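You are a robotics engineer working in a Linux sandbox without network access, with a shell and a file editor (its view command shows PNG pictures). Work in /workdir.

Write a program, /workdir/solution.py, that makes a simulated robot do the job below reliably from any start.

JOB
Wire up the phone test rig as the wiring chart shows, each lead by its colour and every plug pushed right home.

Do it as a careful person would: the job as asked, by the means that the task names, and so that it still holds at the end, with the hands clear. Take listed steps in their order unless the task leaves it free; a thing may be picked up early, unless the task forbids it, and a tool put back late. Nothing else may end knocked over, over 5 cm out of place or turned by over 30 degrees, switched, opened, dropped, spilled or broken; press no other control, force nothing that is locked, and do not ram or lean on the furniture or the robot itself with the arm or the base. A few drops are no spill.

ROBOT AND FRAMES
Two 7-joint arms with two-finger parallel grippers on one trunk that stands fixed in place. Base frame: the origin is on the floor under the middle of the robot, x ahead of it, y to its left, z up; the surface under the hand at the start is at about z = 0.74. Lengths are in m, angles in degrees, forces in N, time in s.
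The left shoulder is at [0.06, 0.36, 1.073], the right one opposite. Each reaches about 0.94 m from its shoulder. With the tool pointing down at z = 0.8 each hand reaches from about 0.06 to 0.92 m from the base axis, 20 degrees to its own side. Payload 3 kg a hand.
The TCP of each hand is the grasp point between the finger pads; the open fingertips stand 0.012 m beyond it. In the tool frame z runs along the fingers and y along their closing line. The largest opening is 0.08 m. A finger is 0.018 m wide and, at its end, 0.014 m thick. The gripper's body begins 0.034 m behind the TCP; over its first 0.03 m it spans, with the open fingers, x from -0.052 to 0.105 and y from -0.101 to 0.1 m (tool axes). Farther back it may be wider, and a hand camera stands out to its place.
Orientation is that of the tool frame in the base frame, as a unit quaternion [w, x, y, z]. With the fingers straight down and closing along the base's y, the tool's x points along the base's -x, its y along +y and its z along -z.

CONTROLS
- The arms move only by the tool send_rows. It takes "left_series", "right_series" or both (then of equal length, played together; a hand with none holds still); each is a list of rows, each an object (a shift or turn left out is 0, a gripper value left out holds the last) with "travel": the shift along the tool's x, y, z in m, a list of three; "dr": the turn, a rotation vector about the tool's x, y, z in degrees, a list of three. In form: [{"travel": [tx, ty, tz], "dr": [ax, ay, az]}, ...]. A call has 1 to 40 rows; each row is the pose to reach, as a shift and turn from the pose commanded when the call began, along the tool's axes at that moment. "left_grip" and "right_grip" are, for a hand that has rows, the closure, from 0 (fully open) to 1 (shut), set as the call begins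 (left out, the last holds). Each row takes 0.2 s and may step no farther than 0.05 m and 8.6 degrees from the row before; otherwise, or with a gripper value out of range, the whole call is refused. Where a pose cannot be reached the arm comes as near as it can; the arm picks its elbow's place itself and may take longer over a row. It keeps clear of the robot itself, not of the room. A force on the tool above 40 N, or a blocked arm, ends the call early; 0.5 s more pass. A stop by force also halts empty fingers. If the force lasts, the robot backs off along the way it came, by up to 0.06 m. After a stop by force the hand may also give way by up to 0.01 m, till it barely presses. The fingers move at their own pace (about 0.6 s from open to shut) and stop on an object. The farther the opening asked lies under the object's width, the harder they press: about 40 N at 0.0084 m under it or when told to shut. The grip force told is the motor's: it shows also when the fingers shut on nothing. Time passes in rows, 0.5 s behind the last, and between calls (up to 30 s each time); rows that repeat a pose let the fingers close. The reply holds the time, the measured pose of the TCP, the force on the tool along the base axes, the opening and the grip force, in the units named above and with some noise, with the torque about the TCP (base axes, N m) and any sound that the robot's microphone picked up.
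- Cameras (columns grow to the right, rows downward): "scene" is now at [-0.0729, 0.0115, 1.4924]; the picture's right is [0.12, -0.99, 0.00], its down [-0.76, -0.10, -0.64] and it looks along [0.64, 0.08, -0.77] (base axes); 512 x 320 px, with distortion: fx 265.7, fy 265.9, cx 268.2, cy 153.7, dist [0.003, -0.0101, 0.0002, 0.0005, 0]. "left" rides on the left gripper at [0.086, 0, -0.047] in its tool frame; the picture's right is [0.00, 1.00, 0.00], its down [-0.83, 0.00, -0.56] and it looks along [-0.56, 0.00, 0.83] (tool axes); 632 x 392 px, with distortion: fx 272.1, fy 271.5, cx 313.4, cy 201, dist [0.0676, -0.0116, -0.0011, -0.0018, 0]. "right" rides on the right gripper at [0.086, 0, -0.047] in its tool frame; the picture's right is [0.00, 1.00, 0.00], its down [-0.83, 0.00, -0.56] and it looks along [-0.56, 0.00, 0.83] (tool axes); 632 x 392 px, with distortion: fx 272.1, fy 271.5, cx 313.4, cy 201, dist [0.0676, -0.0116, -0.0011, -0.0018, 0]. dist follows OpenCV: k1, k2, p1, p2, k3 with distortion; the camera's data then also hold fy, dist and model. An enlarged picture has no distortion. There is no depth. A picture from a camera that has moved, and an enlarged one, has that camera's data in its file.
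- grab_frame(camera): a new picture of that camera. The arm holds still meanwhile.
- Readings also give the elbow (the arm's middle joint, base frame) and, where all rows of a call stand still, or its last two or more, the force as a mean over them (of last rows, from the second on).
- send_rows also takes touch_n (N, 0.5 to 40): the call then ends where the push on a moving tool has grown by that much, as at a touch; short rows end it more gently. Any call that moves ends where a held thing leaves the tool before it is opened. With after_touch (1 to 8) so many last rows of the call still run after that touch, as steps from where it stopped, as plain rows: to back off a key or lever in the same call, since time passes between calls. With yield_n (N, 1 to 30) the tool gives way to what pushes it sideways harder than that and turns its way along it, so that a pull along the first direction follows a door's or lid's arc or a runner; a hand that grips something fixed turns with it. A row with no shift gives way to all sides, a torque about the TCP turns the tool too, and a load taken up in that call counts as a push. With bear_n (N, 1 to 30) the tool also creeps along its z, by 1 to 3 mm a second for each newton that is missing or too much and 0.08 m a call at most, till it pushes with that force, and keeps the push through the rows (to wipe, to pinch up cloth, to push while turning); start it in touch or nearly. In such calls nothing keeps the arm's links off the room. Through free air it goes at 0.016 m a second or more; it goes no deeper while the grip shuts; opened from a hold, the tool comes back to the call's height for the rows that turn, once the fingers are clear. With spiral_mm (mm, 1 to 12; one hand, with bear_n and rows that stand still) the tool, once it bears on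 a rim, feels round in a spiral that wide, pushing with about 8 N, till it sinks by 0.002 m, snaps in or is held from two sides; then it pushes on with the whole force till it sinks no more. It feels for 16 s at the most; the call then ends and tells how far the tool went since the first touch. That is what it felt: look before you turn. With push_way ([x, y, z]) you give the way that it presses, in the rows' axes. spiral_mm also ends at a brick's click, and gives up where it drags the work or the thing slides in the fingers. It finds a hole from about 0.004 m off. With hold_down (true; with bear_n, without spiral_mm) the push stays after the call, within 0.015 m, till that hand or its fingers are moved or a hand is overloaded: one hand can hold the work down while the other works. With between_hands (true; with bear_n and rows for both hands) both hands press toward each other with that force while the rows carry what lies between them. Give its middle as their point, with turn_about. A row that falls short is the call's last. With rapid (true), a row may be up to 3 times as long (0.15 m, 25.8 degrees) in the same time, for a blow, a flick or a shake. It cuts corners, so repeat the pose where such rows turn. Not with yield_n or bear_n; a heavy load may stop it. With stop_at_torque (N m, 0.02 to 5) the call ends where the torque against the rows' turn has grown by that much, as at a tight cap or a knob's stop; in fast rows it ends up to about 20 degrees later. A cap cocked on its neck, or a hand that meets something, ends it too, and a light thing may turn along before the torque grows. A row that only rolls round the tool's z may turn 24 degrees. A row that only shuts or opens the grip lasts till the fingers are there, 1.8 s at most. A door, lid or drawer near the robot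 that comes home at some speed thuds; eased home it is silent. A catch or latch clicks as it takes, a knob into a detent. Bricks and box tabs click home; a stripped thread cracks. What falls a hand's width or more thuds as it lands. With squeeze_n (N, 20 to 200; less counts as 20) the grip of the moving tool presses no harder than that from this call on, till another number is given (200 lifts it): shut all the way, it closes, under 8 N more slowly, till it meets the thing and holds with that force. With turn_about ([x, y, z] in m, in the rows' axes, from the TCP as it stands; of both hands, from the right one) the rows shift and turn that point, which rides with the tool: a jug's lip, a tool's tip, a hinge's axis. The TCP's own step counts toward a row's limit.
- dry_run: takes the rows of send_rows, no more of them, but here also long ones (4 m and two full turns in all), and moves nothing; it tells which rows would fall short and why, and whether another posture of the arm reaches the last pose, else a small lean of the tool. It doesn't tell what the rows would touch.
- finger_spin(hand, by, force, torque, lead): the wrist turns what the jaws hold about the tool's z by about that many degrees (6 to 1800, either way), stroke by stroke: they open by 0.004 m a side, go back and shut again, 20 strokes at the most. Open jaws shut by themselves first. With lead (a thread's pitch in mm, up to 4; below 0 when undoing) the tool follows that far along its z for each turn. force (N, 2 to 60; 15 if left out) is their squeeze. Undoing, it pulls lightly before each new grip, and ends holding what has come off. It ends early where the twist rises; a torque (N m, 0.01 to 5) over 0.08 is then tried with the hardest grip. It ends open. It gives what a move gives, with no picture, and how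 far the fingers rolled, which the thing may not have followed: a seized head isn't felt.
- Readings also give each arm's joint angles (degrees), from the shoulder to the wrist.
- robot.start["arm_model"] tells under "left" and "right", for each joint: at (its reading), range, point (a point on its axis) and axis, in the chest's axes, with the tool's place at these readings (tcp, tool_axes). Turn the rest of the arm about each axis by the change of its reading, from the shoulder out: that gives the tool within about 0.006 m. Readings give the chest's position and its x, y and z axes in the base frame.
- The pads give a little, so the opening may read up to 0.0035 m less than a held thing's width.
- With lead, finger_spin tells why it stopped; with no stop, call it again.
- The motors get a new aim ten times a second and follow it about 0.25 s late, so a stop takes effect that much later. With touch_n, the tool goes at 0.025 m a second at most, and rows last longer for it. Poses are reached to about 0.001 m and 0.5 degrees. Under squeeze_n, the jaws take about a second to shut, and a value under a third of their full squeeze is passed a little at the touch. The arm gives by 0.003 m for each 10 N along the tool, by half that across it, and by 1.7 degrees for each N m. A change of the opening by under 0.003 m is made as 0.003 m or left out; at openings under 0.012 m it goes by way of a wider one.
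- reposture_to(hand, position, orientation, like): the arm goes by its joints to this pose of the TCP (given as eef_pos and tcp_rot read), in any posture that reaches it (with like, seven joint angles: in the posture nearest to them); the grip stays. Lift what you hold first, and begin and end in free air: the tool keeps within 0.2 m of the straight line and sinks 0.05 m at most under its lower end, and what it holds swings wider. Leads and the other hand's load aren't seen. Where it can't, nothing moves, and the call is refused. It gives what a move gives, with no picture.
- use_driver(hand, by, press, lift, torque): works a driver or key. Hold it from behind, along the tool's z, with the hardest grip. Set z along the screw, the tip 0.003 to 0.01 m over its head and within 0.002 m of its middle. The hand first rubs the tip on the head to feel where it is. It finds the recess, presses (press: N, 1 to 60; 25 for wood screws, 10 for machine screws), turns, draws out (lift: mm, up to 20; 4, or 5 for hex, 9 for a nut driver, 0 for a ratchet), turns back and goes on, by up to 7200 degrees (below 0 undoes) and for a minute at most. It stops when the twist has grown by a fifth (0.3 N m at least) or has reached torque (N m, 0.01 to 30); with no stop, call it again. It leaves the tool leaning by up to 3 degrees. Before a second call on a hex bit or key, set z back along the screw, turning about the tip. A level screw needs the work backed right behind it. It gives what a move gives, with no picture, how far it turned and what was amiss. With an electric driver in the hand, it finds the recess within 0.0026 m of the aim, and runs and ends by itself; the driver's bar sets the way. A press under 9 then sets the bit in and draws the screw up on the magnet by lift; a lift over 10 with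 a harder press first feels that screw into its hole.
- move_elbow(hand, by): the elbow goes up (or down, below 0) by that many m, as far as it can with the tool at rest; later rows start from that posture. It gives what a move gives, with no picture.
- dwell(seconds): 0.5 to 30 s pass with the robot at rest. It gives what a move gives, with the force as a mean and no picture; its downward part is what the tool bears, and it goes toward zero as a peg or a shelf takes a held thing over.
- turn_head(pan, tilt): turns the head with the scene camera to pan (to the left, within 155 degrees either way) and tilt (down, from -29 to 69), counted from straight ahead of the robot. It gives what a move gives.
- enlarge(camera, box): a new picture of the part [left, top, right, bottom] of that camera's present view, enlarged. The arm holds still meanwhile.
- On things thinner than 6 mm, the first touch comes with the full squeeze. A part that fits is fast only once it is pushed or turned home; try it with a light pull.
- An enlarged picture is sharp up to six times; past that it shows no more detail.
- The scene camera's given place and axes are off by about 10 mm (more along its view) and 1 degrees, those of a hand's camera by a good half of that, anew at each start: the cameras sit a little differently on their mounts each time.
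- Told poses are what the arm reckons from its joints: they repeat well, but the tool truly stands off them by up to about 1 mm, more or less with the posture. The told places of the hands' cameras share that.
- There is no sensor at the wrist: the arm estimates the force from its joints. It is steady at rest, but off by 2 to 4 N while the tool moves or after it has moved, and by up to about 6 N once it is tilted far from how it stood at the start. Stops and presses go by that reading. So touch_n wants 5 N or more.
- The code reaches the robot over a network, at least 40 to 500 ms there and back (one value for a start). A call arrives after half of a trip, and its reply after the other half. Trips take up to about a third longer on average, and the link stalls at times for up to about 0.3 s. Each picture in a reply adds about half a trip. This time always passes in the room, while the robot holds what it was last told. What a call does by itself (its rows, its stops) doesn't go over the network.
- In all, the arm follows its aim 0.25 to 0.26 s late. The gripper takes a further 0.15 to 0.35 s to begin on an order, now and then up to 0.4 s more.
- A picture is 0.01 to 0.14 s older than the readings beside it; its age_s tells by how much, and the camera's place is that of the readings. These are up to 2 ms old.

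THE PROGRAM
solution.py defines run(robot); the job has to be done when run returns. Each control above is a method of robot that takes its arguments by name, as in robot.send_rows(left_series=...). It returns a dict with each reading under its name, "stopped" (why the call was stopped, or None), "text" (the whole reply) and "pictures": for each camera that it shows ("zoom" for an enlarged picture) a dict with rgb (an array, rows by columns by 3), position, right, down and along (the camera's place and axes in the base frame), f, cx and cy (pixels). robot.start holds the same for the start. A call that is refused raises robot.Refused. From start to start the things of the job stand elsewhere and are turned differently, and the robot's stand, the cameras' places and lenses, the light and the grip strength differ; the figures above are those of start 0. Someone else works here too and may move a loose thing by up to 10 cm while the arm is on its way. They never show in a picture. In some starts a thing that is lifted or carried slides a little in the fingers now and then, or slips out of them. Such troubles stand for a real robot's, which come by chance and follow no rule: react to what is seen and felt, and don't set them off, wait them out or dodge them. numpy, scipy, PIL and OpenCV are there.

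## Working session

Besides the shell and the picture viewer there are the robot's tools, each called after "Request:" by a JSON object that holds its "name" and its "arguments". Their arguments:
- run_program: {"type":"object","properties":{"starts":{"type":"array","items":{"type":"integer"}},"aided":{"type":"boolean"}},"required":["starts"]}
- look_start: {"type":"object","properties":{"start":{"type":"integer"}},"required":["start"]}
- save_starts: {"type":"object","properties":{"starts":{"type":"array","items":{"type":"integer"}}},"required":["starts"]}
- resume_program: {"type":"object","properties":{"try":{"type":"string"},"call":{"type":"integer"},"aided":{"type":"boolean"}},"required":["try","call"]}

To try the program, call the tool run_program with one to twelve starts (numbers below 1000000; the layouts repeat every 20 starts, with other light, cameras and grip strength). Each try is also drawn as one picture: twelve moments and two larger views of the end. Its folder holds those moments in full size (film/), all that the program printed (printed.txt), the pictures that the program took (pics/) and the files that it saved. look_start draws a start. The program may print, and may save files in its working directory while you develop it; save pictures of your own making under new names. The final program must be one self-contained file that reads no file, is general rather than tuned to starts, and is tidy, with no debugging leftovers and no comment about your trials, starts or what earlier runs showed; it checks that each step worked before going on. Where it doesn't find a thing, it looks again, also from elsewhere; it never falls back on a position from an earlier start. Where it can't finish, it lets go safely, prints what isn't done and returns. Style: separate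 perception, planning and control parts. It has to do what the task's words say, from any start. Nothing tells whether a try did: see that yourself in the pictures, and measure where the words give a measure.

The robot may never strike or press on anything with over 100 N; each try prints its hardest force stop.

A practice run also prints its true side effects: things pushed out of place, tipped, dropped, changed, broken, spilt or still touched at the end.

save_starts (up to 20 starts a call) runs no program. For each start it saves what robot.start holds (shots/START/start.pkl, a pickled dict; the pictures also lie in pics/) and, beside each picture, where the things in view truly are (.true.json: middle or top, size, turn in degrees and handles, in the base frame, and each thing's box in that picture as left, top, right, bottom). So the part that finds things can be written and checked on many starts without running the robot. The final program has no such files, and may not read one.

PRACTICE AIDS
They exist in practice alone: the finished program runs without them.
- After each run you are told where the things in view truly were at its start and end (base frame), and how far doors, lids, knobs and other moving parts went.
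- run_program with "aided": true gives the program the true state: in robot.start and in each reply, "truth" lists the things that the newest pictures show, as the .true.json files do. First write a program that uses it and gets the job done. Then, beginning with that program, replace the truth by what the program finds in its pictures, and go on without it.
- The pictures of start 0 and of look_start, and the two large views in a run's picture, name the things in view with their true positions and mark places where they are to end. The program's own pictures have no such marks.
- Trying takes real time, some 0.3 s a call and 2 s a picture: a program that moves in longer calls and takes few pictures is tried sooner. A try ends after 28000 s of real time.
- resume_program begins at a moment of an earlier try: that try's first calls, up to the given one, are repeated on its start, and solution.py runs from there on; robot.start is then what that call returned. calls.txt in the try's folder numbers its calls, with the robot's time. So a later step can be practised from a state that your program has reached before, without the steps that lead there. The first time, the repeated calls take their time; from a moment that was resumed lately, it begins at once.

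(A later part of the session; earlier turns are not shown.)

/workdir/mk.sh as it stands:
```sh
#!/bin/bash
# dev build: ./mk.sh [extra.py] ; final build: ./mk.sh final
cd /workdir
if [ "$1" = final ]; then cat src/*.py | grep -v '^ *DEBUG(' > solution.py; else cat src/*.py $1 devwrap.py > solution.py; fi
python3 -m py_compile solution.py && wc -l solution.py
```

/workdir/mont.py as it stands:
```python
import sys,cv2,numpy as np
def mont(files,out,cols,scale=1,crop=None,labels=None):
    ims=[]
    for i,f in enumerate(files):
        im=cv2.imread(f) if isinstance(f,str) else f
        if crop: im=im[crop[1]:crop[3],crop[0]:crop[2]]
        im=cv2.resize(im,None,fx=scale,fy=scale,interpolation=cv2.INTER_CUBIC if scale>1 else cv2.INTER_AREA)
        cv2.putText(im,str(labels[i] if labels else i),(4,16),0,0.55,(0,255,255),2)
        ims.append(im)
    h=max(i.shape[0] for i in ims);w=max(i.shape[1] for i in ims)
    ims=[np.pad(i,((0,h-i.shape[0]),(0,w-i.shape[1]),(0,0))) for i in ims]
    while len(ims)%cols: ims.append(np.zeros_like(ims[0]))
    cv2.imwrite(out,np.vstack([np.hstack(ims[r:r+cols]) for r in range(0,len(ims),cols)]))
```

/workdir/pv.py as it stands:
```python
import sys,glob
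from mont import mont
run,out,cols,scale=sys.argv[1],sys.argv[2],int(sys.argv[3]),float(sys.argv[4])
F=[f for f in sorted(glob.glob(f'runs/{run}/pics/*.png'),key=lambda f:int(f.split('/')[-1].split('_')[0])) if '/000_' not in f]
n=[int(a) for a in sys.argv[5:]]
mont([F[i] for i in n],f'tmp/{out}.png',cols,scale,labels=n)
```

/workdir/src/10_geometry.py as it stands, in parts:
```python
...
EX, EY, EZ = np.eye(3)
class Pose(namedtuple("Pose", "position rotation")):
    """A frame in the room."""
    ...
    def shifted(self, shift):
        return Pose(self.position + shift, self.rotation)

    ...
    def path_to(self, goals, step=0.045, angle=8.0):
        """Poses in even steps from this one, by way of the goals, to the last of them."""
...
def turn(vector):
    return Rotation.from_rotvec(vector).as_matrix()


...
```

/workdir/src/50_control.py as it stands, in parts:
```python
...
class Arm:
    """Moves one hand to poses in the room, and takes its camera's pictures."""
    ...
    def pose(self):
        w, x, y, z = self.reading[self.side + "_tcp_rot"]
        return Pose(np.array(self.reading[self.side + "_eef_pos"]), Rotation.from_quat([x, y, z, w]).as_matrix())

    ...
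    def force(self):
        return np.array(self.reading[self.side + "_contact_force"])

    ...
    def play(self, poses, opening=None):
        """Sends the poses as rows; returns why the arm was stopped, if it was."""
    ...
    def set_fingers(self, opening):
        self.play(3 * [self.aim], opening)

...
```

View /workdir/tmp/a.png

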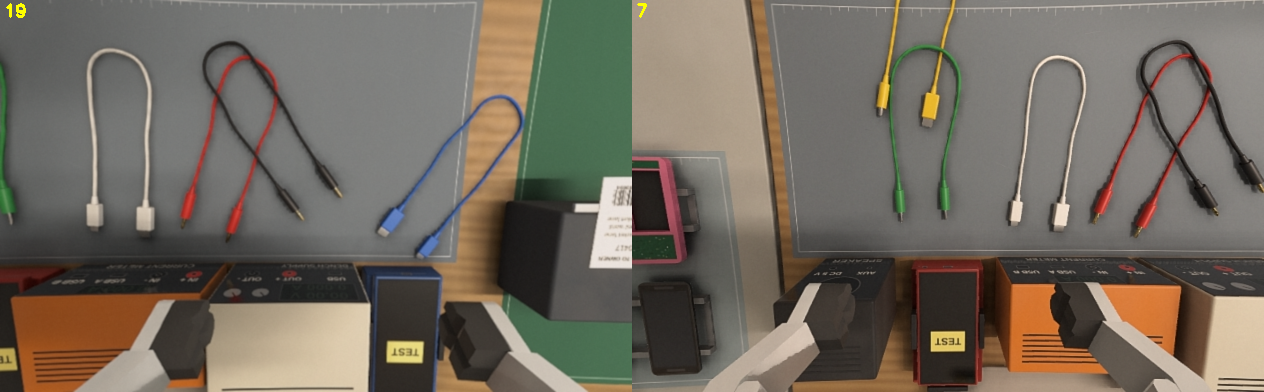

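```bash
cd /workdir && cat > ps.py <<'E'
import sys,re
# summary of pushes: ps.py RUN [k...]
ks=set(sys.argv[2:])
k=None;line=''
for l in open(f'runs/{sys.argv[1]}/out.txt'):
    m=re.search(r'^(\d+)s c(\d+) p(\d+) (\S+)',l)
    if not m: continue
    tag=m[4]
    if tag=='STEP':
        if line and (not ks or k in ks): print(line)
        k=re.search(r'k=(\d+)',l)[1]; g=re.findall(r'\((-?[\d.]+)\)',l)
        line=f'{m[1]}s c{m[2]} p{m[3]} k{k} '+('SHIFT ' if 'shift=None' not in l else '')+(f'y{float(g[0]):.0f} l{float(g[1]):.0f} w{float(g[3])*1000:.0f} cl{float(g[5]):.0f}' if g else 'none')
    elif tag=='hold':
        v=re.search(r'shift=\[(.*?)\] q=(\S+) up=(\S+) pitch=(\S+) edge=(\S+)',l); s=[float(x) for x in v[1].split()]
        line+=f' | p{m[3]} h({s[0]:.1f},{s[1]:.1f},{float(v[3]):.1f}) q{float(v[2]):.2f} pi{v[4]}'
    elif tag=='tilt': line+=' t'+re.search(r'tilt=(\S+)',l)[1]
    elif tag=='push':
        v=re.search(r'at=\[\s*(\S+).*push=(\S+)',l)
        if float(v[2])>9 or 'snap' in l: line+=f' {float(v[1]):.1f}:{float(v[2]):.0f}'+('*' if 'snap' in l else '')
    elif tag=='MISHAP': line+=' !! '+l.split('what=')[1].strip()[4:34]+(' '+re.search(r'at \d+ N',l)[0] if ' N ' in l else '')
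if line and (not ks or k in ks): print(line)
E
for s in 0 1 2 3 17; do echo "-- $s"; python3 ps.py 010_start$s 10 11; done; echo; python3 ps.py 010_start2; python3 ps.py 010_start17
```

```text
-- 0
313s c263 p129 k11 SHIFT y-12 l0 w4 cl0
334s c278 p136 k10 y-0 l28 w11 cl0 | p138 h(-2.2,-0.2,0.3) q0.81 pi0 t5 -3.9:13 -2.2:20 2.2:18*
534s c440 p207 k11 y-26 l28 w11 cl3 | p209 h(-2.4,-0.4,0.1) q0.82 pi0.75 t6 -3.9:11 -2.7:18 0.8:18*
-- 1
242s c181 p70 k11 y-32 l28 w11 cl0 | p72 h(0.4,-0.2,-0.3) q0.66 pi0 t5 -5.3:11 -4.5:19 -3.9:24 -2.3:28 0.0:27 3.1:28 4.0:28 | p73 h(-8.1,-0.4,-0.9) q0.76 pi1.25 tNone !! yellow plug didn't go into the
308s c233 p86 k10 y16 l28 w11 cl0 | p88 h(-0.3,-0.4,-0.1) q0.81 pi0 t6 -6.5:12 -4.9:17 -3.2:24 1.2:18*
386s c289 p102 k11 y-61 l28 w11 cl0 | p104 h(0.4,-0.4,-0.1) q0.64 pi0.25 t5 -5.5:10 -4.4:19 -3.9:25 -2.7:31 -2.1:31 | p105 h(-1.3,0.0,-0.8) q0.79 pi0.25 t4 -3.6:16 -2.9:23 -1.9:30 0.4:27 2.5:30 5.1:26 | p106 h(-8.1,0.1,0.1) q0.79 pi-0.5 tNone !! yellow plug didn't go into the
442s c328 p109 k11 SHIFT y-50 l0 w11 cl0
570s c418 p131 k11 y-30 l28 w11 cl0 | p133 h(0.7,-0.4,0.2) q0.68 pi0 t5 -5.0:11 -4.1:18 -3.3:23 -1.0:28 0.8:29 2.3:30 3.8:31 3.8:32 | p134 h(-7.3,-0.0,-0.2) q0.81 pi0 tNone !! yellow plug didn't go into the
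608s c447 p137 k11 y-32 l28 w11 cl0 | p139 h(0.3,-0.1,-0.1) q0.73 pi0 t4 -4.1:14 -3.7:23 -2.1:26 1.0:27 2.6:30 2.9:34 | p140 h(-6.3,-0.1,-0.8) q0.75 pi1.75 tNone !! yellow plug didn't go into the
661s c485 p146 k11 SHIFT y-48 l0 w11 cl0
688s c504 p154 k11 y-28 l28 w11 cl0 | p156 h(-0.7,-0.4,0.3) q0.78 pi0 t5 -5.3:10 -4.5:17 -3.9:23 -1.5:28 0.6:28 2.4:28 3.5:33 | p157 h(-7.6,-0.3,-0.4) q0.76 pi1 tNone !! yellow plug didn't go into the
740s c542 p163 k11 y-29 l28 w11 cl0 | p165 h(0.3,-0.4,-0.4) q0.71 pi0 t5 -5.2:10 -4.6:17 -3.6:24 -1.2:29 0.7:29 2.2:27 4.0:30 | p166 h(-8.3,-0.1,0.4) q0.81 pi-0.25 tNone !! yellow plug didn't go into the
792s c580 p172 k11 SHIFT y-34 l0 w11 cl0
880s c641 p191 k11 y-68 l28 w11 cl0 | p193 h(0.9,-0.5,-0.3) q0.70 pi0 t5 -5.2:9 -4.4:16 -3.4:22 0.6:21*
-- 2
119s c99 p48 k10 y5 l28 w11 cl0 | p50 h(-2.2,0.5,0.9) q0.81 pi0.5 t6 -3.7:12 -2.0:16 2.3:16*
376s c303 p103 k11 SHIFT y-10 l12 w4 cl0
390s c312 p105 k11 y-27 l28 w11 cl0 | p107 h(-1.6,0.2,-0.2) q0.78 pi0.25 t5 -3.1:12 0.6:13*
-- 3
284s c199 p73 k10 y9 l28 w11 cl0 | p75 h(-1.6,0.4,0.3) q0.82 pi0.25 t5 -5.6:9 -4.7:16 -2.8:20 1.6:18*
316s c223 p80 k11 y-7 l28 w11 cl0 | p82 h(-1.3,0.5,0.1) q0.81 pi0.5 t6 -3.0:16 -0.3:16 1.3:22*
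-- 17
215s c178 p68 k11 y10 l28 w11 cl0 | p70 h(-0.5,-0.4,-0.4) q0.67 pi0.5 t5 -5.1:13 -3.8:21 0.2:20*
272s c221 p81 k10 y-3 l28 w11 cl0 | p83 h(0.3,0.4,-0.2) q0.80 pi-2.25 t0 -1.8:11*

58s c44 p25 k0 y4 l16 w13 cl0 | p27 h(-1.2,0.4,0.0) q0.79 pi0.75 t0 -2.2:12 1.1:13*
89s c75 p40 k7 y27 l16 w16 cl0 | p42 h(-1.7,0.2,-1.6) q0.68 pi5 t0 -5.1:11 -3.4:16 -1.1:19 0.6:24*
119s c99 p48 k10 y5 l28 w11 cl0 | p50 h(-2.2,0.5,0.9) q0.81 pi0.5 t6 -3.7:12 -2.0:16 2.3:16*
147s c123 p55 k9 y21 l16 w11 cl0 | p57 h(-2.2,0.3,0.5) q0.66 pi0.25 t0 -3.1:14 -0.2:15 1.9:19*
175s c146 p61 k8 y-25 l16 w13 cl0 | p63 h(-0.8,1.0,0.6) q0.57 pi1.25 t0 -1.9:10 1.5:11*
201s c165 p66 k6 y29 l16 w16 cl0 | p68 h(-1.3,0.6,0.0) q0.67 pi0.5 t0 -1.8:11 0.9:14*
229s c191 p76 k4 y-29 l16 w11 cl0 | p78 h(-1.2,0.5,0.6) q0.58 pi0 t0 -5.7:10 -4.4:16 -1.4:18 0.6:22*
256s c214 p83 k5 y-0 l28 w11 cl0 | p85 h(-3.1,1.1,0.2) q0.71 pi0.25 t0 2.0:13*
284s c237 p89 k2 y39 l24 w11 cl0 | p91 h(-2.1,0.3,0.4) q0.73 pi0.5 t4 -4.8:11 -3.4:16 0.0:17 2.0:22*
316s c260 p94 k3 y16 l24 w11 cl0 | p96 h(-1.3,0.6,0.7) q0.66 pi-0.5 t3 -5.3:13 -3.2:18 0.5:16*
346s c281 p98 k1 y-37 l24 w16 cl0 | p100 h(0.9,0.5,-0.1) q0.76 pi0.25 t2 -4.7:10 -2.7:15 0.4:17*
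376s c303 p103 k11 SHIFT y-10 l12 w4 cl0
390s c312 p105 k11 y-27 l28 w11 cl0 | p107 h(-1.6,0.2,-0.2) q0.78 pi0.25 t5 -3.1:12 0.6:13*
59s c45 p25 k5 y16 l16 w11 cl0 | p27 h(2.6,-0.5,-0.5) q0.68 pi0.5 t0 -4.6:14 -1.1:14*
85s c68 p33 k2 y8 l24 w11 cl0 | p35 h(-1.2,0.0,-0.2) q0.79 pi0.5 t4 -5.4:14 -4.0:20 -2.8:27 1.7:20*
114s c92 p40 k4 y-19 l16 w11 cl0 | p42 h(1.5,0.0,0.5) q0.66 pi-1 t0 -6.5:11 -3.0:10*
139s c112 p46 k3 y57 l28 w11 cl0 | p48 h(1.8,-0.4,1.4) q0.66 pi0 t0 -13.7:10 -13.6:19 -13.2:26 -12.1:29 -10.9:30 -9.5:31 -8.8:31 -7.1:30 -4.8:28 -3.8:30 -2.6:30 0.8:27 | p49 h(-1.1,0.5,3.4) q0.46 pi8.75 tNone !! black plug didn't go into the 
188s c155 p60 k9 y1 l16 w11 cl0 | p62 h(-1.8,0.1,-0.7) q0.70 pi0 t0 -1.7:11 -0.1:16*
215s c178 p68 k11 y10 l28 w11 cl0 | p70 h(-0.5,-0.4,-0.4) q0.67 pi0.5 t5 -5.1:13 -3.8:21 0.2:20*
242s c200 p75 k7 y84 l16 w16 cl0 | p77 h(-1.1,-0.1,-0.5) q0.63 pi-0.25 t0 -5.1:12 -2.7:16 0.7:16*
272s c221 p81 k10 y-3 l28 w11 cl0 | p83 h(0.3,0.4,-0.2) q0.80 pi-2.25 t0 -1.8:11*
296s c240 p86 k8 y-3 l16 w13 cl0 | p88 h(-0.2,0.1,-0.4) q0.64 pi0.75 t0 -2.1:9 -0.1:18*
319s c257 p90 k6 y67 l28 w16 cl0 | p92 h(3.4,0.0,-0.5) q0.49 pi-0.25 t0 -5.0:11 -2.2:12 0.2:16*
350s c280 p97 k3 y58 l24 w11 cl0 | p99 h(2.8,-0.5,1.3) q0.65 pi-3 t1 -3.6:12 0.0:13*
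378s c300 p102 k1 SHIFT y-7 l12 w4 cl0
393s c310 p105 k1 y6 l24 w16 cl0 | p107 h(1.2,-0.3,-0.3) q0.81 pi0 t2 -4.4:10 -1.2:10*
416s c327 p109 k0 SHIFT y19 l12 w4 cl0
430s c336 p111 k0 y9 l16 w13 cl0 | p113 h(0.3,-0.7,-0.3) q0.80 pi0.75 t0 -2.7:13 0.6:15*
```

```bash
cd /workdir && grep -E ' plug ' runs/010_start2/out.txt | head -12 | cut -c1-60; python3 pv.py 010_start2 a 3 0.66 8 10 12 13 20 22 && python3 pv.py 010_start1 b 3 0.66 71 72 73 && python3 -c "
import cv2,numpy as np
a=cv2.imread('tmp/a.png');b=cv2.imread('tmp/b.png');cv2.imwrite('tmp/a.png',np.vstack([a,b]))"; sed -n '186,204p' runs/010_start1/calls.txt | cut -c1-120
```

```text
27s c18 p8 plug colour=white kind=phone at=[0.5281 0.022 ] y
27s c19 p9 plug colour=white kind=usb at=[0.5521 0.0728] yaw
27s c20 p10 plug colour=yellow kind=power at=[ 0.5835 -0.256
27s c21 p11 plug colour=yellow kind=usb at=[ 0.5579 -0.2069]
27s c22 p12 plug colour=green kind=audio at=[ 0.5392 -0.109 
27s c23 p13 plug colour=green kind=audio at=[ 0.5349 -0.053 
58s c39 p20 plug colour=blue kind=usb at=[0.4877 0.317 ] yaw
58s c40 p21 plug colour=blue kind=phone at=[0.4842 0.3727] y
58s c41 p22 plug colour=red kind=banana at=[0.4986 0.1696] y
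58s c42 p23 plug colour=red kind=banana at=[0.4739 0.1204] y
58s c43 p24 plug colour=black kind=banana at=[0.589  0.2296]
58s c44 p25 plug colour=black kind=banana at=[0.5867 0.2851]
186 253.0 s send_rows
187 254.2 s send_rows
188 256.2 s send_rows
189 256.4 s enlarge
190 258.2 s send_rows
191 260.1 s send_rows
192 261.5 s send_rows
193 262.8 s send_rows
194 264.0 s send_rows
195 265.3 s send_rows
196 266.3 s send_rows
197 267.4 s send_rows
198 268.4 s send_rows
199 270.7 s send_rows
200 271.7 s send_rows
201 271.9 s enlarge
202 273.9 s send_rows
203 275.1 s send_rows
204 276.8 s send_rows
```

View /workdir/tmp/a.png

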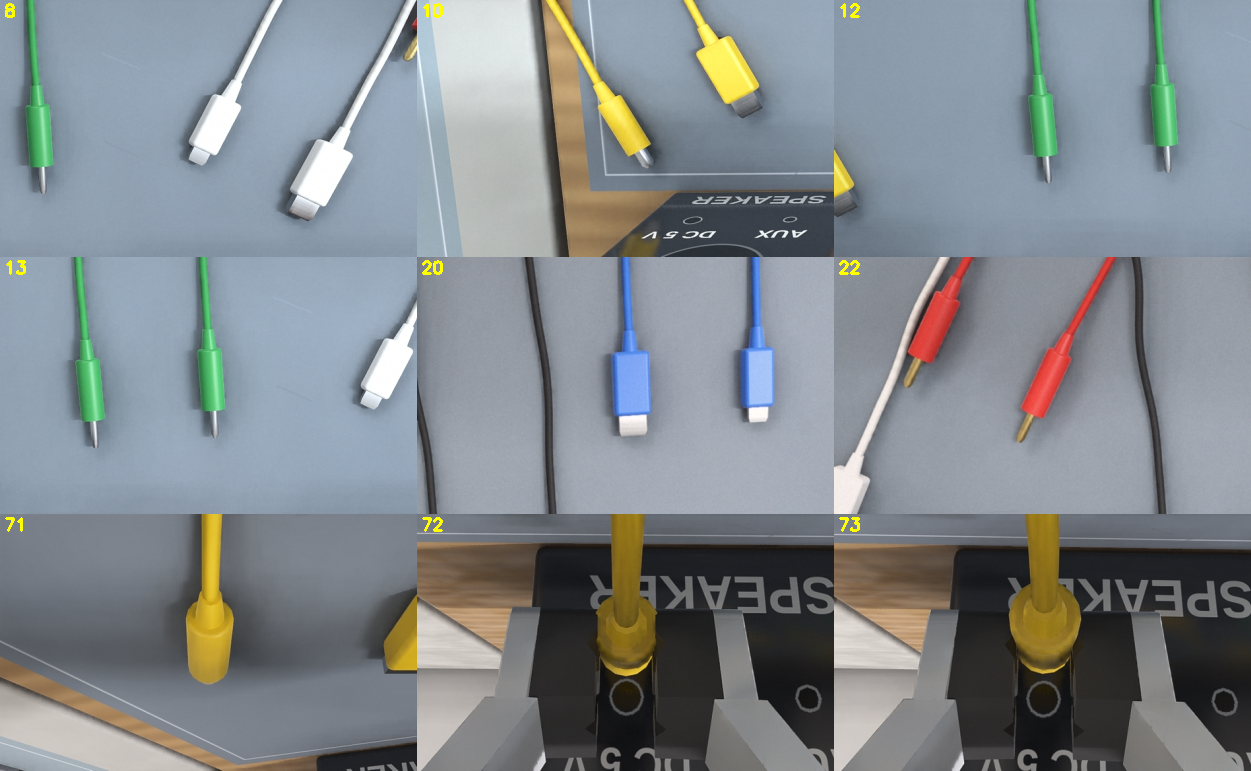

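```bash
cd /workdir && cat > e7.py <<'E'
Kinematics=lambda *a:None
MODE='regrip'
def run(robot):
    arm=Arm(robot,'right'); tip=0.0095
    seat=arm.pose.shifted((tip+0.003)*EX); idle=arm.force[0]
    place=seat.position+[0.023,0,-0.0099]
    def rep(tag,ref=seat):
        r=arm.reading
        print(tag,'at',np.round((arm.pose.position-ref.position)*1000,1),'f',arm.force,'tq',r['right_torque'],'gap',arm.opening,r['right_finger_force'],r.get('heard') or '',r['stopped'] or '')
    def go(p,step=0.0015,ang=1.5): arm.play(arm.aim.path_to([p],step,ang))
    def snap(): return 'snap' in str(arm.reading.get('heard'))
    def tilted(t):
        piv=place-0.023*EX; R=turn(-np.radians(t)*EY)
        return Pose(piv+R@(seat.position-piv),R@seat.rotation)
    def pic():
        robot.enlarge(camera='right',box=[226,170,406,282])
    go(seat.shifted(-0.005*EX)); rep('in')
    ref=seat; lead=-0.003
    if MODE=='over':
        for t in (9,5): go(tilted(t).shifted(-0.005*EX)); rep(f'tilt{t}',tilted(t))
        ref=tilted(5)
    if MODE=='regrip':
        go(seat.shifted(-0.002*EX)); rep('in2')
        go(arm.aim.shifted((arm.pose.position[0]-arm.aim.position[0])*EX)); rep('relax'); pic()
        arm.set_fingers(0.0145); rep('open'); pic()
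        ref=seat.shifted([-0.0172,0,-0.0045])
        go(ref.shifted(-0.008*EX),0.008); go(arm.aim); rep('back',ref); pic()
        arm.set_fingers(0.0); rep('shut',ref); pic(); idle=arm.force[0]; lead=-0.005
    for _ in range(14):
        go(ref.shifted(lead*EX)); rep(f'lead{lead*1000:.0f}',ref)
        if snap() or arm.reading['stopped'] or idle-arm.force[0]>34: break
        lead+=0.0015
    pic()
    go(arm.aim.shifted((arm.pose.position[0]-arm.aim.position[0])*EX)); arm.set_fingers(0.018); go(arm.aim.shifted(0.05*EZ),0.02); robot.grab_frame(camera='right')
E
./mk.sh e7.py
```

```text
1556 solution.py
```

Request:
{"name": "resume_program", "arguments": {"try": "010_start1", "call": 191}}

```text
start 1: the program ran to its end; ended at 290 s after 30 calls; force stops 0; side effects: none; picture: runs/011_start1/film.png
truly, at the start (base frame, m): blue lead middle [0.532, 0.383, 0.742]; blue phone plug middle [0.637, 0.42, 0.744], turned -85.0 degrees; blue usb plug middle [0.641, 0.364, 0.744], turned -85.0 degrees; red lead middle [0.532, 0.165, 0.742]; red banana plug middle [0.643, 0.138, 0.745], turned -118.0 degrees; red banana plug middle [0.617, 0.088, 0.745], turned -118.0 degrees; black lead middle [0.505, 0.28, 0.742]; black banana plug middle [0.616, 0.252, 0.745], turned -119.0 degrees; black banana plug middle [0.59, 0.203, 0.745], turned -119.0 degrees; white lead middle [0.54, -0.012, 0.742]; white usb plug middle [0.64, 0.037, 0.744], turned -79.0 degrees; white phone plug middle [0.65, -0.018, 0.744], turned -79.0 degrees; yellow lead middle [0.489, -0.142, 0.743]; yellow usb plug middle [0.594, -0.173, 0.745], turned -120.0 degrees; yellow power plug middle [0.571, -0.222, 0.745], turned -121.0 degrees; green lead middle [0.545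, -0.115, 0.743]
truly, at the end (base frame, m): blue lead middle [0.585, 0.319, 0.759]; blue phone plug middle [0.691, 0.361, 0.776], turned -90.0 degrees; blue usb plug middle [0.691, 0.28, 0.776], turned -90.0 degrees; red lead middle [0.574, 0.133, 0.749]; red banana plug middle [0.671, 0.143, 0.746], turned -108.0 degrees; red banana plug middle [0.693, 0.122, 0.776], turned -90.0 degrees; black lead middle [0.584, 0.132, 0.758]; black banana plug middle [0.693, 0.186, 0.775], turned -90.0 degrees; black banana plug middle [0.693, 0.084, 0.776], turned -90.0 degrees; white lead middle [0.567, 0.022, 0.751]; white usb plug middle [0.691, 0.042, 0.776], turned -90.0 degrees; white phone plug middle [0.651, -0.018, 0.744], turned -81.0 degrees; yellow lead middle [0.548, -0.2, 0.75]; yellow usb plug middle [0.609, -0.16, 0.745], turned -107.0 degrees; yellow power plug middle [0.687, -0.221, 0.775], turned -90.0 degrees; green lead middle [0.546, -0.118, 0.743]
in at [-9.7 -0.1 -1.5] f [-18.4  -1.6   3.6] tq [0.05, 0.49, -0.02] gap 0.0091 43.2  
in2 at [-9.4 -0.1 -1.6] f [-23.5  -2.1   4.1] tq [0.02, 0.58, -0.03] gap 0.0091 42.7  
relax at [-9.4 -0.1 -1.7] f [-3.7 -0.8 -0.2] tq [0.01, 0.54, 0.01] gap 0.0091 42.7  
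open at [-9.5 -0.1 -1.7] f [0.7 0.3 1.6] tq [0.04, 0.37, 0.04] gap 0.0141 0.1  
back at [-5.8 -0.6 -0.2] f [2.2 0.3 1.9] tq [0.18, 0.47, 0.07] gap 0.0141 0.0  
shut at [-5.8 -0.7 -0.2] f [ 2.1 -0.2  2. ] tq [0.18, 0.49, 0.06] gap 0.0092 43.2  
lead-5 at [-5.8 -0.7 -0.2] f [-6.4 -1.4  3.8] tq [0.17, 0.49, 0.04] gap 0.0092 43.2  
lead-4 at [-5.8 -0.6 -0.2] f [-9.3 -1.8  4.6] tq [0.18, 0.51, 0.03] gap 0.0092 43.1  
lead-2 at [-5.6 -0.2 -0.9] f [-14.9  -1.4   5.3] tq [0.04, 0.5, -0.02] gap 0.0092 43.2  
lead-0 at [-5.6 -0.2 -0.9] f [-18.3  -1.    5.1] tq [0.05, 0.54, -0.04] gap 0.0092 42.9  
lead1 at [-5.5 -0.2 -1. ] f [-21.1  -1.4   5.5] tq [0.04, 0.54, -0.03] gap 0.0092 43.1  
lead2 at [-5.1  0.1 -1.8] f [-25.1  -2.2   5.8] tq [-0.06, 0.68, -0.02] gap 0.0092 42.8  
lead4 at [-4.1 -0.1 -1.7] f [-26.7  -1.8   5. ] tq [-0.07, 0.62, -0.08] gap 0.0092 43.7  
lead6 at [-3.2  0.  -1.7] f [-26.3  -1.7   4.3] tq [-0.06, 0.56, -0.12] gap 0.0092 43.2  
lead7 at [-1.5 -0.1 -1.5] f [-26.3  -3.    4.8] tq [0.03, 0.63, -0.1] gap 0.0092 43.1  
lead8 at [ 0.4  0.  -1.4] f [-26.4  -3.9   4.2] tq [0.06, 0.5, -0.17] gap 0.0092 42.7  
lead10 at [ 1.5 -0.1 -1.4] f [-24.8  -3.6   3.7] tq [0.11, 0.59, -0.02] gap 0.0092 43.1  
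lead11 at [ 2.6 -0.2 -1.6] f [-26.7  -2.2   3.8] tq [0.01, 0.54, -0.01] gap 0.0092 43.1  
lead13 at [ 3.8 -0.2 -1.8] f [-28.2  -3.6   3.8] tq [0.08, 0.53, -0.01] gap 0.0094 43.3  
lead14 at [ 6.6  0.  -1.5] f [-27.   -2.2   4. ] tq [-0.07, 0.59, -0.03] gap 0.0095 43.2
```

Request:
{"name": "resume_program", "arguments": {"try": "010_start1", "call": 190}}

```text
start 1: the program ran to its end; ended at 284 s after 26 calls; force stops 0; side effects: none; picture: runs/012_start1/film.png
truly, at the start (base frame, m): blue lead middle [0.532, 0.383, 0.742]; blue phone plug middle [0.637, 0.42, 0.744], turned -85.0 degrees; blue usb plug middle [0.641, 0.364, 0.744], turned -85.0 degrees; red lead middle [0.532, 0.165, 0.742]; red banana plug middle [0.643, 0.138, 0.745], turned -118.0 degrees; red banana plug middle [0.617, 0.088, 0.745], turned -118.0 degrees; black lead middle [0.505, 0.28, 0.742]; black banana plug middle [0.616, 0.252, 0.745], turned -119.0 degrees; black banana plug middle [0.59, 0.203, 0.745], turned -119.0 degrees; white lead middle [0.54, -0.012, 0.742]; white usb plug middle [0.64, 0.037, 0.744], turned -79.0 degrees; white phone plug middle [0.65, -0.018, 0.744], turned -79.0 degrees; yellow lead middle [0.489, -0.142, 0.743]; yellow usb plug middle [0.594, -0.173, 0.745], turned -120.0 degrees; yellow power plug middle [0.571, -0.222, 0.745], turned -121.0 degrees; green lead middle [0.545, -0.115, 0.743]
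truly, at the end (base frame, m): blue lead middle [0.585, 0.319, 0.759]; blue phone plug middle [0.691, 0.361, 0.776], turned -90.0 degrees; blue usb plug middle [0.691, 0.28, 0.776], turned -90.0 degrees; red lead middle [0.574, 0.133, 0.749]; red banana plug middle [0.671, 0.143, 0.746], turned -108.0 degrees; red banana plug middle [0.693, 0.122, 0.776], turned -90.0 degrees; black lead middle [0.584, 0.132, 0.758]; black banana plug middle [0.693, 0.186, 0.775], turned -90.0 degrees; black banana plug middle [0.693, 0.084, 0.776], turned -90.0 degrees; white lead middle [0.567, 0.022, 0.751]; white usb plug middle [0.691, 0.042, 0.776], turned -90.0 degrees; white phone plug middle [0.651, -0.018, 0.744], turned -81.0 degrees; yellow lead middle [0.549, -0.2, 0.751]; yellow usb plug middle [0.61, -0.159, 0.745], turned -106.0 degrees; yellow power plug middle [0.687, -0.221, 0.776], turned -91.0 degrees; green lead middle [0.546, -0.118, 0.743]
in at [-6.8  0.2  0.2] f [-2.9 -1.7  3.9] tq [0.06, 0.51, -0.11] gap 0.0092 43.2  
in2 at [-5.5  0.   0.1] f [-7.  -0.7  4.7] tq [0.02, 0.46, -0.1] gap 0.0092 43.4  
relax at [-5.5  0.  -0.1] f [ 1.5 -0.3  2.6] tq [0.02, 0.44, -0.08] gap 0.0092 43.2  
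open at [-5.5  0.  -0.1] f [ 1.5 -0.1  2.3] tq [0.04, 0.44, -0.07] gap 0.0143 0.1  
back at [-7.8 -0.4  0.1] f [ 2.3 -0.8  2.2] tq [0.18, 0.47, 0.05] gap 0.0143 0.0  
shut at [-7.7 -0.5  0.2] f [ 2.6 -1.1  2.3] tq [0.17, 0.47, 0.03] gap 0.0036 43.2  
lead-5 at [-7.4  0.2 -0.8] f [-5.9 -1.1  2.6] tq [0.05, 0.45, -0.05] gap 0.0036 43.3  
lead-4 at [-7.3  0.2 -1.1] f [-8.9 -0.7  2.6] tq [0.09, 0.44, -0.01] gap 0.0036 43.1  
lead-2 at [-7.1  0.4 -1.7] f [-11.6  -0.7   1.9] tq [0.11, 0.37, 0.0] gap 0.0036 42.4  
lead-0 at [-6.8  0.5 -1.9] f [-13.6  -0.9   1.5] tq [0.1, 0.44, 0.01] gap 0.0036 43.2  
lead1 at [-6.6  0.6 -2.2] f [-17.1  -0.4   2.6] tq [0.15, 0.49, 0.08] gap 0.0036 43.3  
lead2 at [-6.4  0.6 -2.8] f [-22.3   0.4   3.7] tq [0.01, 0.52, 0.1] gap 0.0036 42.8  
lead4 at [-6.3  0.6 -3. ] f [-25.1  -0.2   3.4] tq [0.02, 0.54, 0.08] gap 0.0036 42.9  
lead6 at [-6.2  0.6 -3.6] f [-27.    0.3   3.4] tq [-0.02, 0.58, 0.06] gap 0.0038 43.2  
lead7 at [-5.6  0.4 -3.9] f [-31.1   0.7   2.3] tq [0.06, 0.63, 0.14] gap 0.0039 42.9  
lead8 at [-4.2  0.6 -4.6] f [-32.7   0.2   1.8] tq [0.12, 0.42, 0.12] gap 0.0043 42.7
```

```bash
cd /workdir && python3 pv.py 012_start1 a 3 0.66 0 1 2 3 4 5
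```

```text
(no output)
```

View /workdir/tmp/a.png

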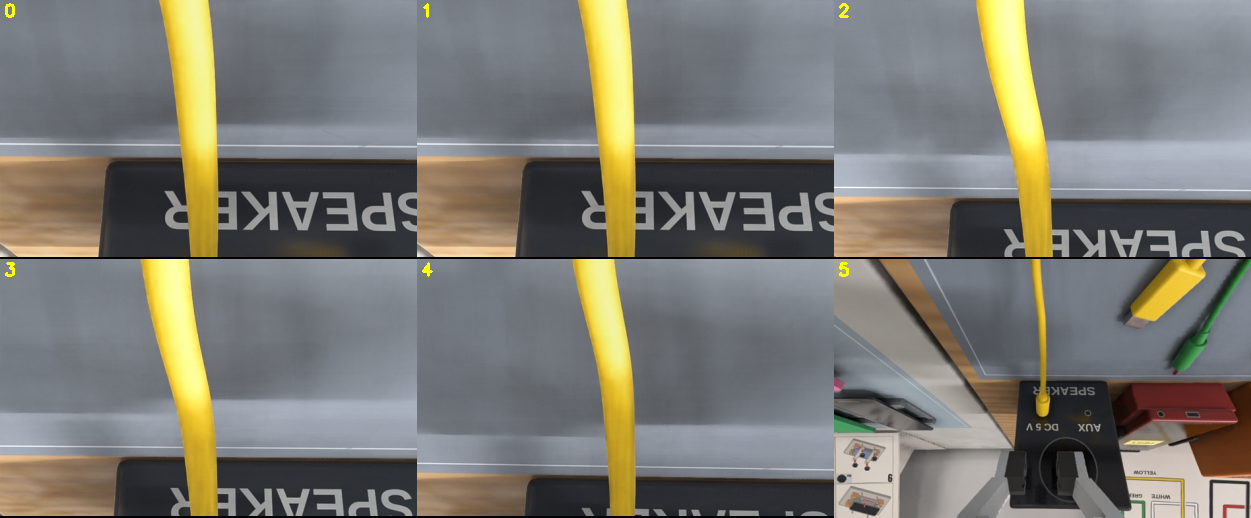

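```bash
cd /workdir && cat > e7.py <<'E'
Kinematics=lambda *a:None
def run(robot):
    arm=Arm(robot,'right'); tip=0.0095
    seat=arm.pose.shifted((tip+0.003)*EX); idle=arm.force.copy()
    place=seat.position+[0.023,0,-0.0099]
    def go(p,step=0.0015,ang=1.5): arm.play(arm.aim.path_to([p],step,ang))
    def snap(): return 'snap' in str(arm.reading.get('heard'))
    def tilted(t):
        piv=place-0.023*EX; R=turn(-np.radians(t)*EY)
        return Pose(piv+R@(seat.position-piv),R@seat.rotation)
    print('idle',idle,arm.joints)
    go(seat.shifted(-0.002*EX)); x0=arm.pose.position[0]-seat.position[0]
    ref=tilted(5)
    for fz,fy in ((0.25,0),(0.0,0),(0.5,0),(0.25,-0.2),(0.25,0.2),(-0.2,0)):
        go(arm.aim.shifted((arm.pose.position[0]-arm.aim.position[0])*EX))
        arm.set_fingers(0.0145); go(ref.shifted(x0*EX),0.004,3); go(arm.aim); arm.set_fingers(0.0)
        o=[]; lead=0.005; base=arm.pose.position-ref.position
        for _ in range(12):
            go(ref.shifted([x0+lead,fy*lead,fz*lead]))
            at=(arm.pose.position-ref.position)*1000; f=arm.force-idle
            o.append(f'{at[0]:.1f}:{-f[0]:.0f}')
            if snap() or arm.reading['stopped'] or -f[0]>34 or at[0]>-1.5: break
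            last=(at,f); lead+=0.001
        print(fz,fy,' '.join(o),'SNAP' if snap() else '',arm.reading['stopped'] or '','last',np.round(last[0],1),last[1])
        if snap():
            for back in np.arange(0.004,0.02,0.002):
                go(ref.shifted(-back*EX))
                if arm.pose.position[0]-ref.position[0]<-0.004: break
            print('  pulled',back,arm.force,np.round((arm.pose.position-ref.position)*1000,1))
            go(ref.shifted((x0+0.0035)*EX))
E
./mk.sh e7.py
```

```text
1552 solution.py
```

Request:
{"name": "resume_program", "arguments": {"try": "010_start1", "call": 190}}

```text
start 1: the program ran to its end; ended at 362 s after 91 calls; force stops 0; side effects: yellow lead b is still touched; picture: runs/013_start1/film.png
truly, at the start (base frame, m): blue lead middle [0.532, 0.383, 0.742]; blue phone plug middle [0.637, 0.42, 0.744], turned -85.0 degrees; blue usb plug middle [0.641, 0.364, 0.744], turned -85.0 degrees; red lead middle [0.532, 0.165, 0.742]; red banana plug middle [0.643, 0.138, 0.745], turned -118.0 degrees; red banana plug middle [0.617, 0.088, 0.745], turned -118.0 degrees; black lead middle [0.505, 0.28, 0.742]; black banana plug middle [0.616, 0.252, 0.745], turned -119.0 degrees; black banana plug middle [0.59, 0.203, 0.745], turned -119.0 degrees; white lead middle [0.54, -0.012, 0.742]; white usb plug middle [0.64, 0.037, 0.744], turned -79.0 degrees; white phone plug middle [0.65, -0.018, 0.744], turned -79.0 degrees; yellow lead middle [0.489, -0.142, 0.743]; yellow usb plug middle [0.594, -0.173, 0.745], turned -120.0 degrees; yellow power plug middle [0.571, -0.222, 0.745], turned -121.0 degrees; green lead middle [0.545, -0.115, 0.743]
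truly, at the end (base frame, m): blue lead middle [0.585, 0.319, 0.759]; blue phone plug middle [0.691, 0.361, 0.776], turned -90.0 degrees; blue usb plug middle [0.691, 0.28, 0.776], turned -90.0 degrees; red lead middle [0.574, 0.133, 0.749]; red banana plug middle [0.671, 0.143, 0.746], turned -108.0 degrees; red banana plug middle [0.693, 0.122, 0.776], turned -90.0 degrees; black lead middle [0.584, 0.132, 0.758]; black banana plug middle [0.693, 0.186, 0.775], turned -90.0 degrees; black banana plug middle [0.693, 0.084, 0.776], turned -90.0 degrees; white lead middle [0.567, 0.022, 0.751]; white usb plug middle [0.691, 0.042, 0.776], turned -90.0 degrees; white phone plug middle [0.651, -0.018, 0.744], turned -81.0 degrees; yellow lead middle [0.552, -0.203, 0.751]; yellow usb plug middle [0.612, -0.155, 0.745], turned -102.0 degrees; yellow power plug middle [0.692, -0.221, 0.776], turned -90.0 degrees; green lead middle [0.547, -0.118, 0.743]
idle [1.6 0.5 2.2] [ 28.1  39.  -15.7 124.7  -8.3  -9.6  26.8]
0.25 0 -4.4:12 -4.3:13 -3.9:15 -3.5:18 -3.4:19 -0.7:15 SNAP  last [-3.4  0.2  0.4] [-18.9   0.1   0. ]
  pulled 0.01 [1.2 0.1 1.1] [-10.2   0.    0.1]
0.0 0 -4.3:13 -4.3:14 -3.9:17 -3.7:17 -3.2:18 -2.4:19 -2.0:19 -1.3:20   last [-2.   0.1 -1.1] [-19.4  -0.5  -0.1]
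0.5 0 -5.8:12 -5.4:14 -3.8:15 SNAP  last [-5.4 -0.1  1.3] [-14.   -0.7  -0.8]
  pulled 0.006 [ 7.2 -1.2  2.9] [-4.   0.2  1.4]
0.25 -0.2 -5.9:14 -5.9:17 -5.8:19 -5.8:22 -5.7:25 -5.3:27 -5.0:26 -3.5:27 -3.5:26 -2.5:27 -1.5:27 -0.9:27   last [-1.5 -0.1  0.6] [-26.7   3.   -2.9]
0.25 0.2 -5.6:14 -5.5:17 -5.4:19 -5.2:22 -5.5:23 -5.2:26 -4.6:26 -4.1:26 -3.0:27 -2.0:26 -1.6:26 -0.7:27   last [-1.6  0.3  0.3] [-26.4  -6.4  -2.4]
-0.2 0 -5.4:14 -5.3:14 -5.4:18 -5.4:20 -5.3:23 -5.3:26 -4.4:26 -3.5:26 -3.0:27 -1.8:30 -1.4:31   last [-1.8  0.  -1. ] [-30.   -1.9   7.9]
```

```bash
cd /workdir && python3 ps.py 010_start1 | cut -c1-170 | sed -n '10,60p' | grep -v ' k11 y'; grep -n -E '^(34[0-9]|35[0-9])s' runs/010_start1/out.txt | grep -E 'survey|STEP|hover|plug' | cut -c1-160; python3 pv.py 010_start1 a 3 0.66 89 93 94; python3 pv.py 010_start17 b 3 0.66 47 48 49; python3 -c "
import cv2,numpy as np
a=cv2.imread('tmp/a.png');b=cv2.imread('tmp/b.png');cv2.imwrite('tmp/a.png',np.vstack([a,b]))"
```

```text
341s c256 p92 k7 y-7 l16 w16 cl0 !! right hand fell short (stopped at 47 N
360s c269 p97 k9 y-12 l24 w11 cl0 | p99 h(0.6,-0.4,0.3) q0.74 pi-0.75 t0 -5.8:10 -4.4:16 -0.9:15*
442s c328 p109 k11 SHIFT y-50 l0 w11 cl0
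466s c343 p115 k2 SHIFT y-15 l12 w4 cl0
481s c352 p117 k2 y15 l24 w11 cl0 | p119 h(-0.2,-0.2,-0.4) q0.72 pi0 t0 -6.8:9 -6.2:18 -5.6:26 -3.8:28 -2.2:29 -0.1:30 1.6:28 4.9:23 | p120 h(-7.5,0.2,1.4) q0.72 pi-0.75 
518s c381 p122 k2 SHIFT y18 l0 w11 cl1
534s c391 p125 k2 y19 l24 w11 cl0 | p127 h(-0.4,0.0,-0.8) q0.79 pi0 t3 -5.7:18 -4.7:24 -3.0:29 -2.3:30 0.4:25 3.2:28*
646s c475 p143 k7 SHIFT y-20 l0 w4 cl0
661s c485 p146 k11 SHIFT y-48 l0 w11 cl0
679s c496 p150 k7 y11 l16 w16 cl79 !! yellow plug is no longer where
725s c532 p160 k7 SHIFT y-5 l0 w4 cl0 !! fingers didn't close on the ye
777s c570 p169 k7 SHIFT y-6 l0 w4 cl0 !! fingers didn't close on the ye
792s c580 p172 k11 SHIFT y-34 l0 w11 cl0
808s c591 p176 k7 y22 l16 w16 cl81 | p178 h(4.3,-0.3,-4.0) q0.41 pi-16 tNone !! yellow plug didn't go into the
830s c607 p181 k7 y10 l28 w16 cl17 | p183 h(1.1,-0.3,3.4) q0.80 pi-3 tNone !! yellow plug didn't go into the
855s c624 p186 k7 y-18 l28 w16 cl13 | p188 h(6.1,-0.7,3.4) q0.78 pi-16 tNone !! yellow plug didn't go into the
911s c661 p195 k7 y-11 l16 w16 cl56 | p197 h(-2.6,-0.5,-0.5) q0.55 pi-0.75 t0 -4.0:10 -3.8:20 1.9:12*
951s c698 p213 k8 SHIFT y-1 l12 w4 cl0 !! right hand fell short (out of  !! right hand fell short (stopped at 59 N
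972s c712 p216 k8 SHIFT y12 l0 w13 cl0 !! white plug is no longer where 
980s c720 p220 k8 y27 l28 w13 cl0 !! white plug is no longer where 
989s c728 p224 k8 y27 l28 w13 cl0 !! white plug is no longer where 
999s c736 p228 k8 SHIFT y12 l0 w13 cl0 !! white plug is no longer where 
1007s c744 p232 k8 y27 l28 w13 cl0 !! white plug is no longer where 
1016s c752 p236 k8 y27 l28 w13 cl0 !! white plug is no longer where 
1026s c760 p240 k8 SHIFT y12 l0 w13 cl0 !! white plug is no longer where 
1034s c768 p244 k8 y27 l28 w13 cl0 !! white plug is no longer where 
1043s c776 p248 k8 y26 l28 w13 cl0 !! white plug is no longer where 
1053s c784 p252 k8 SHIFT y11 l0 w13 cl0 !! white plug is no longer where 
195:341s c254 p90 plug colour=yellow kind=power at=[ 0.5782 -0.2249] yaw=-22.75 q=0.8985 coarse=0.7984
196:341s c255 p91 plug colour=yellow kind=usb at=[ 0.6218 -0.1796] yaw=-6.526 q=0.8379 coarse=0.7629
197:341s c256 p92 plug colour=green kind=audio at=[ 0.6582 -0.0547] yaw=13.85 q=0.9045 coarse=0.5954
198:341s c256 p92 survey side=right loose=[2, 7, 9, 11] awkward={2} bulky=[]
201:341s c256 p92 STEP k=7 shift=None grasp=((-6.526), (16.0), (0.018), (0.016), (0.025), (0.0), (4.8))
202:345s c258 p93 hover d=[0.1 1.6 0. ] yaw=1.338 q=0.5068
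```

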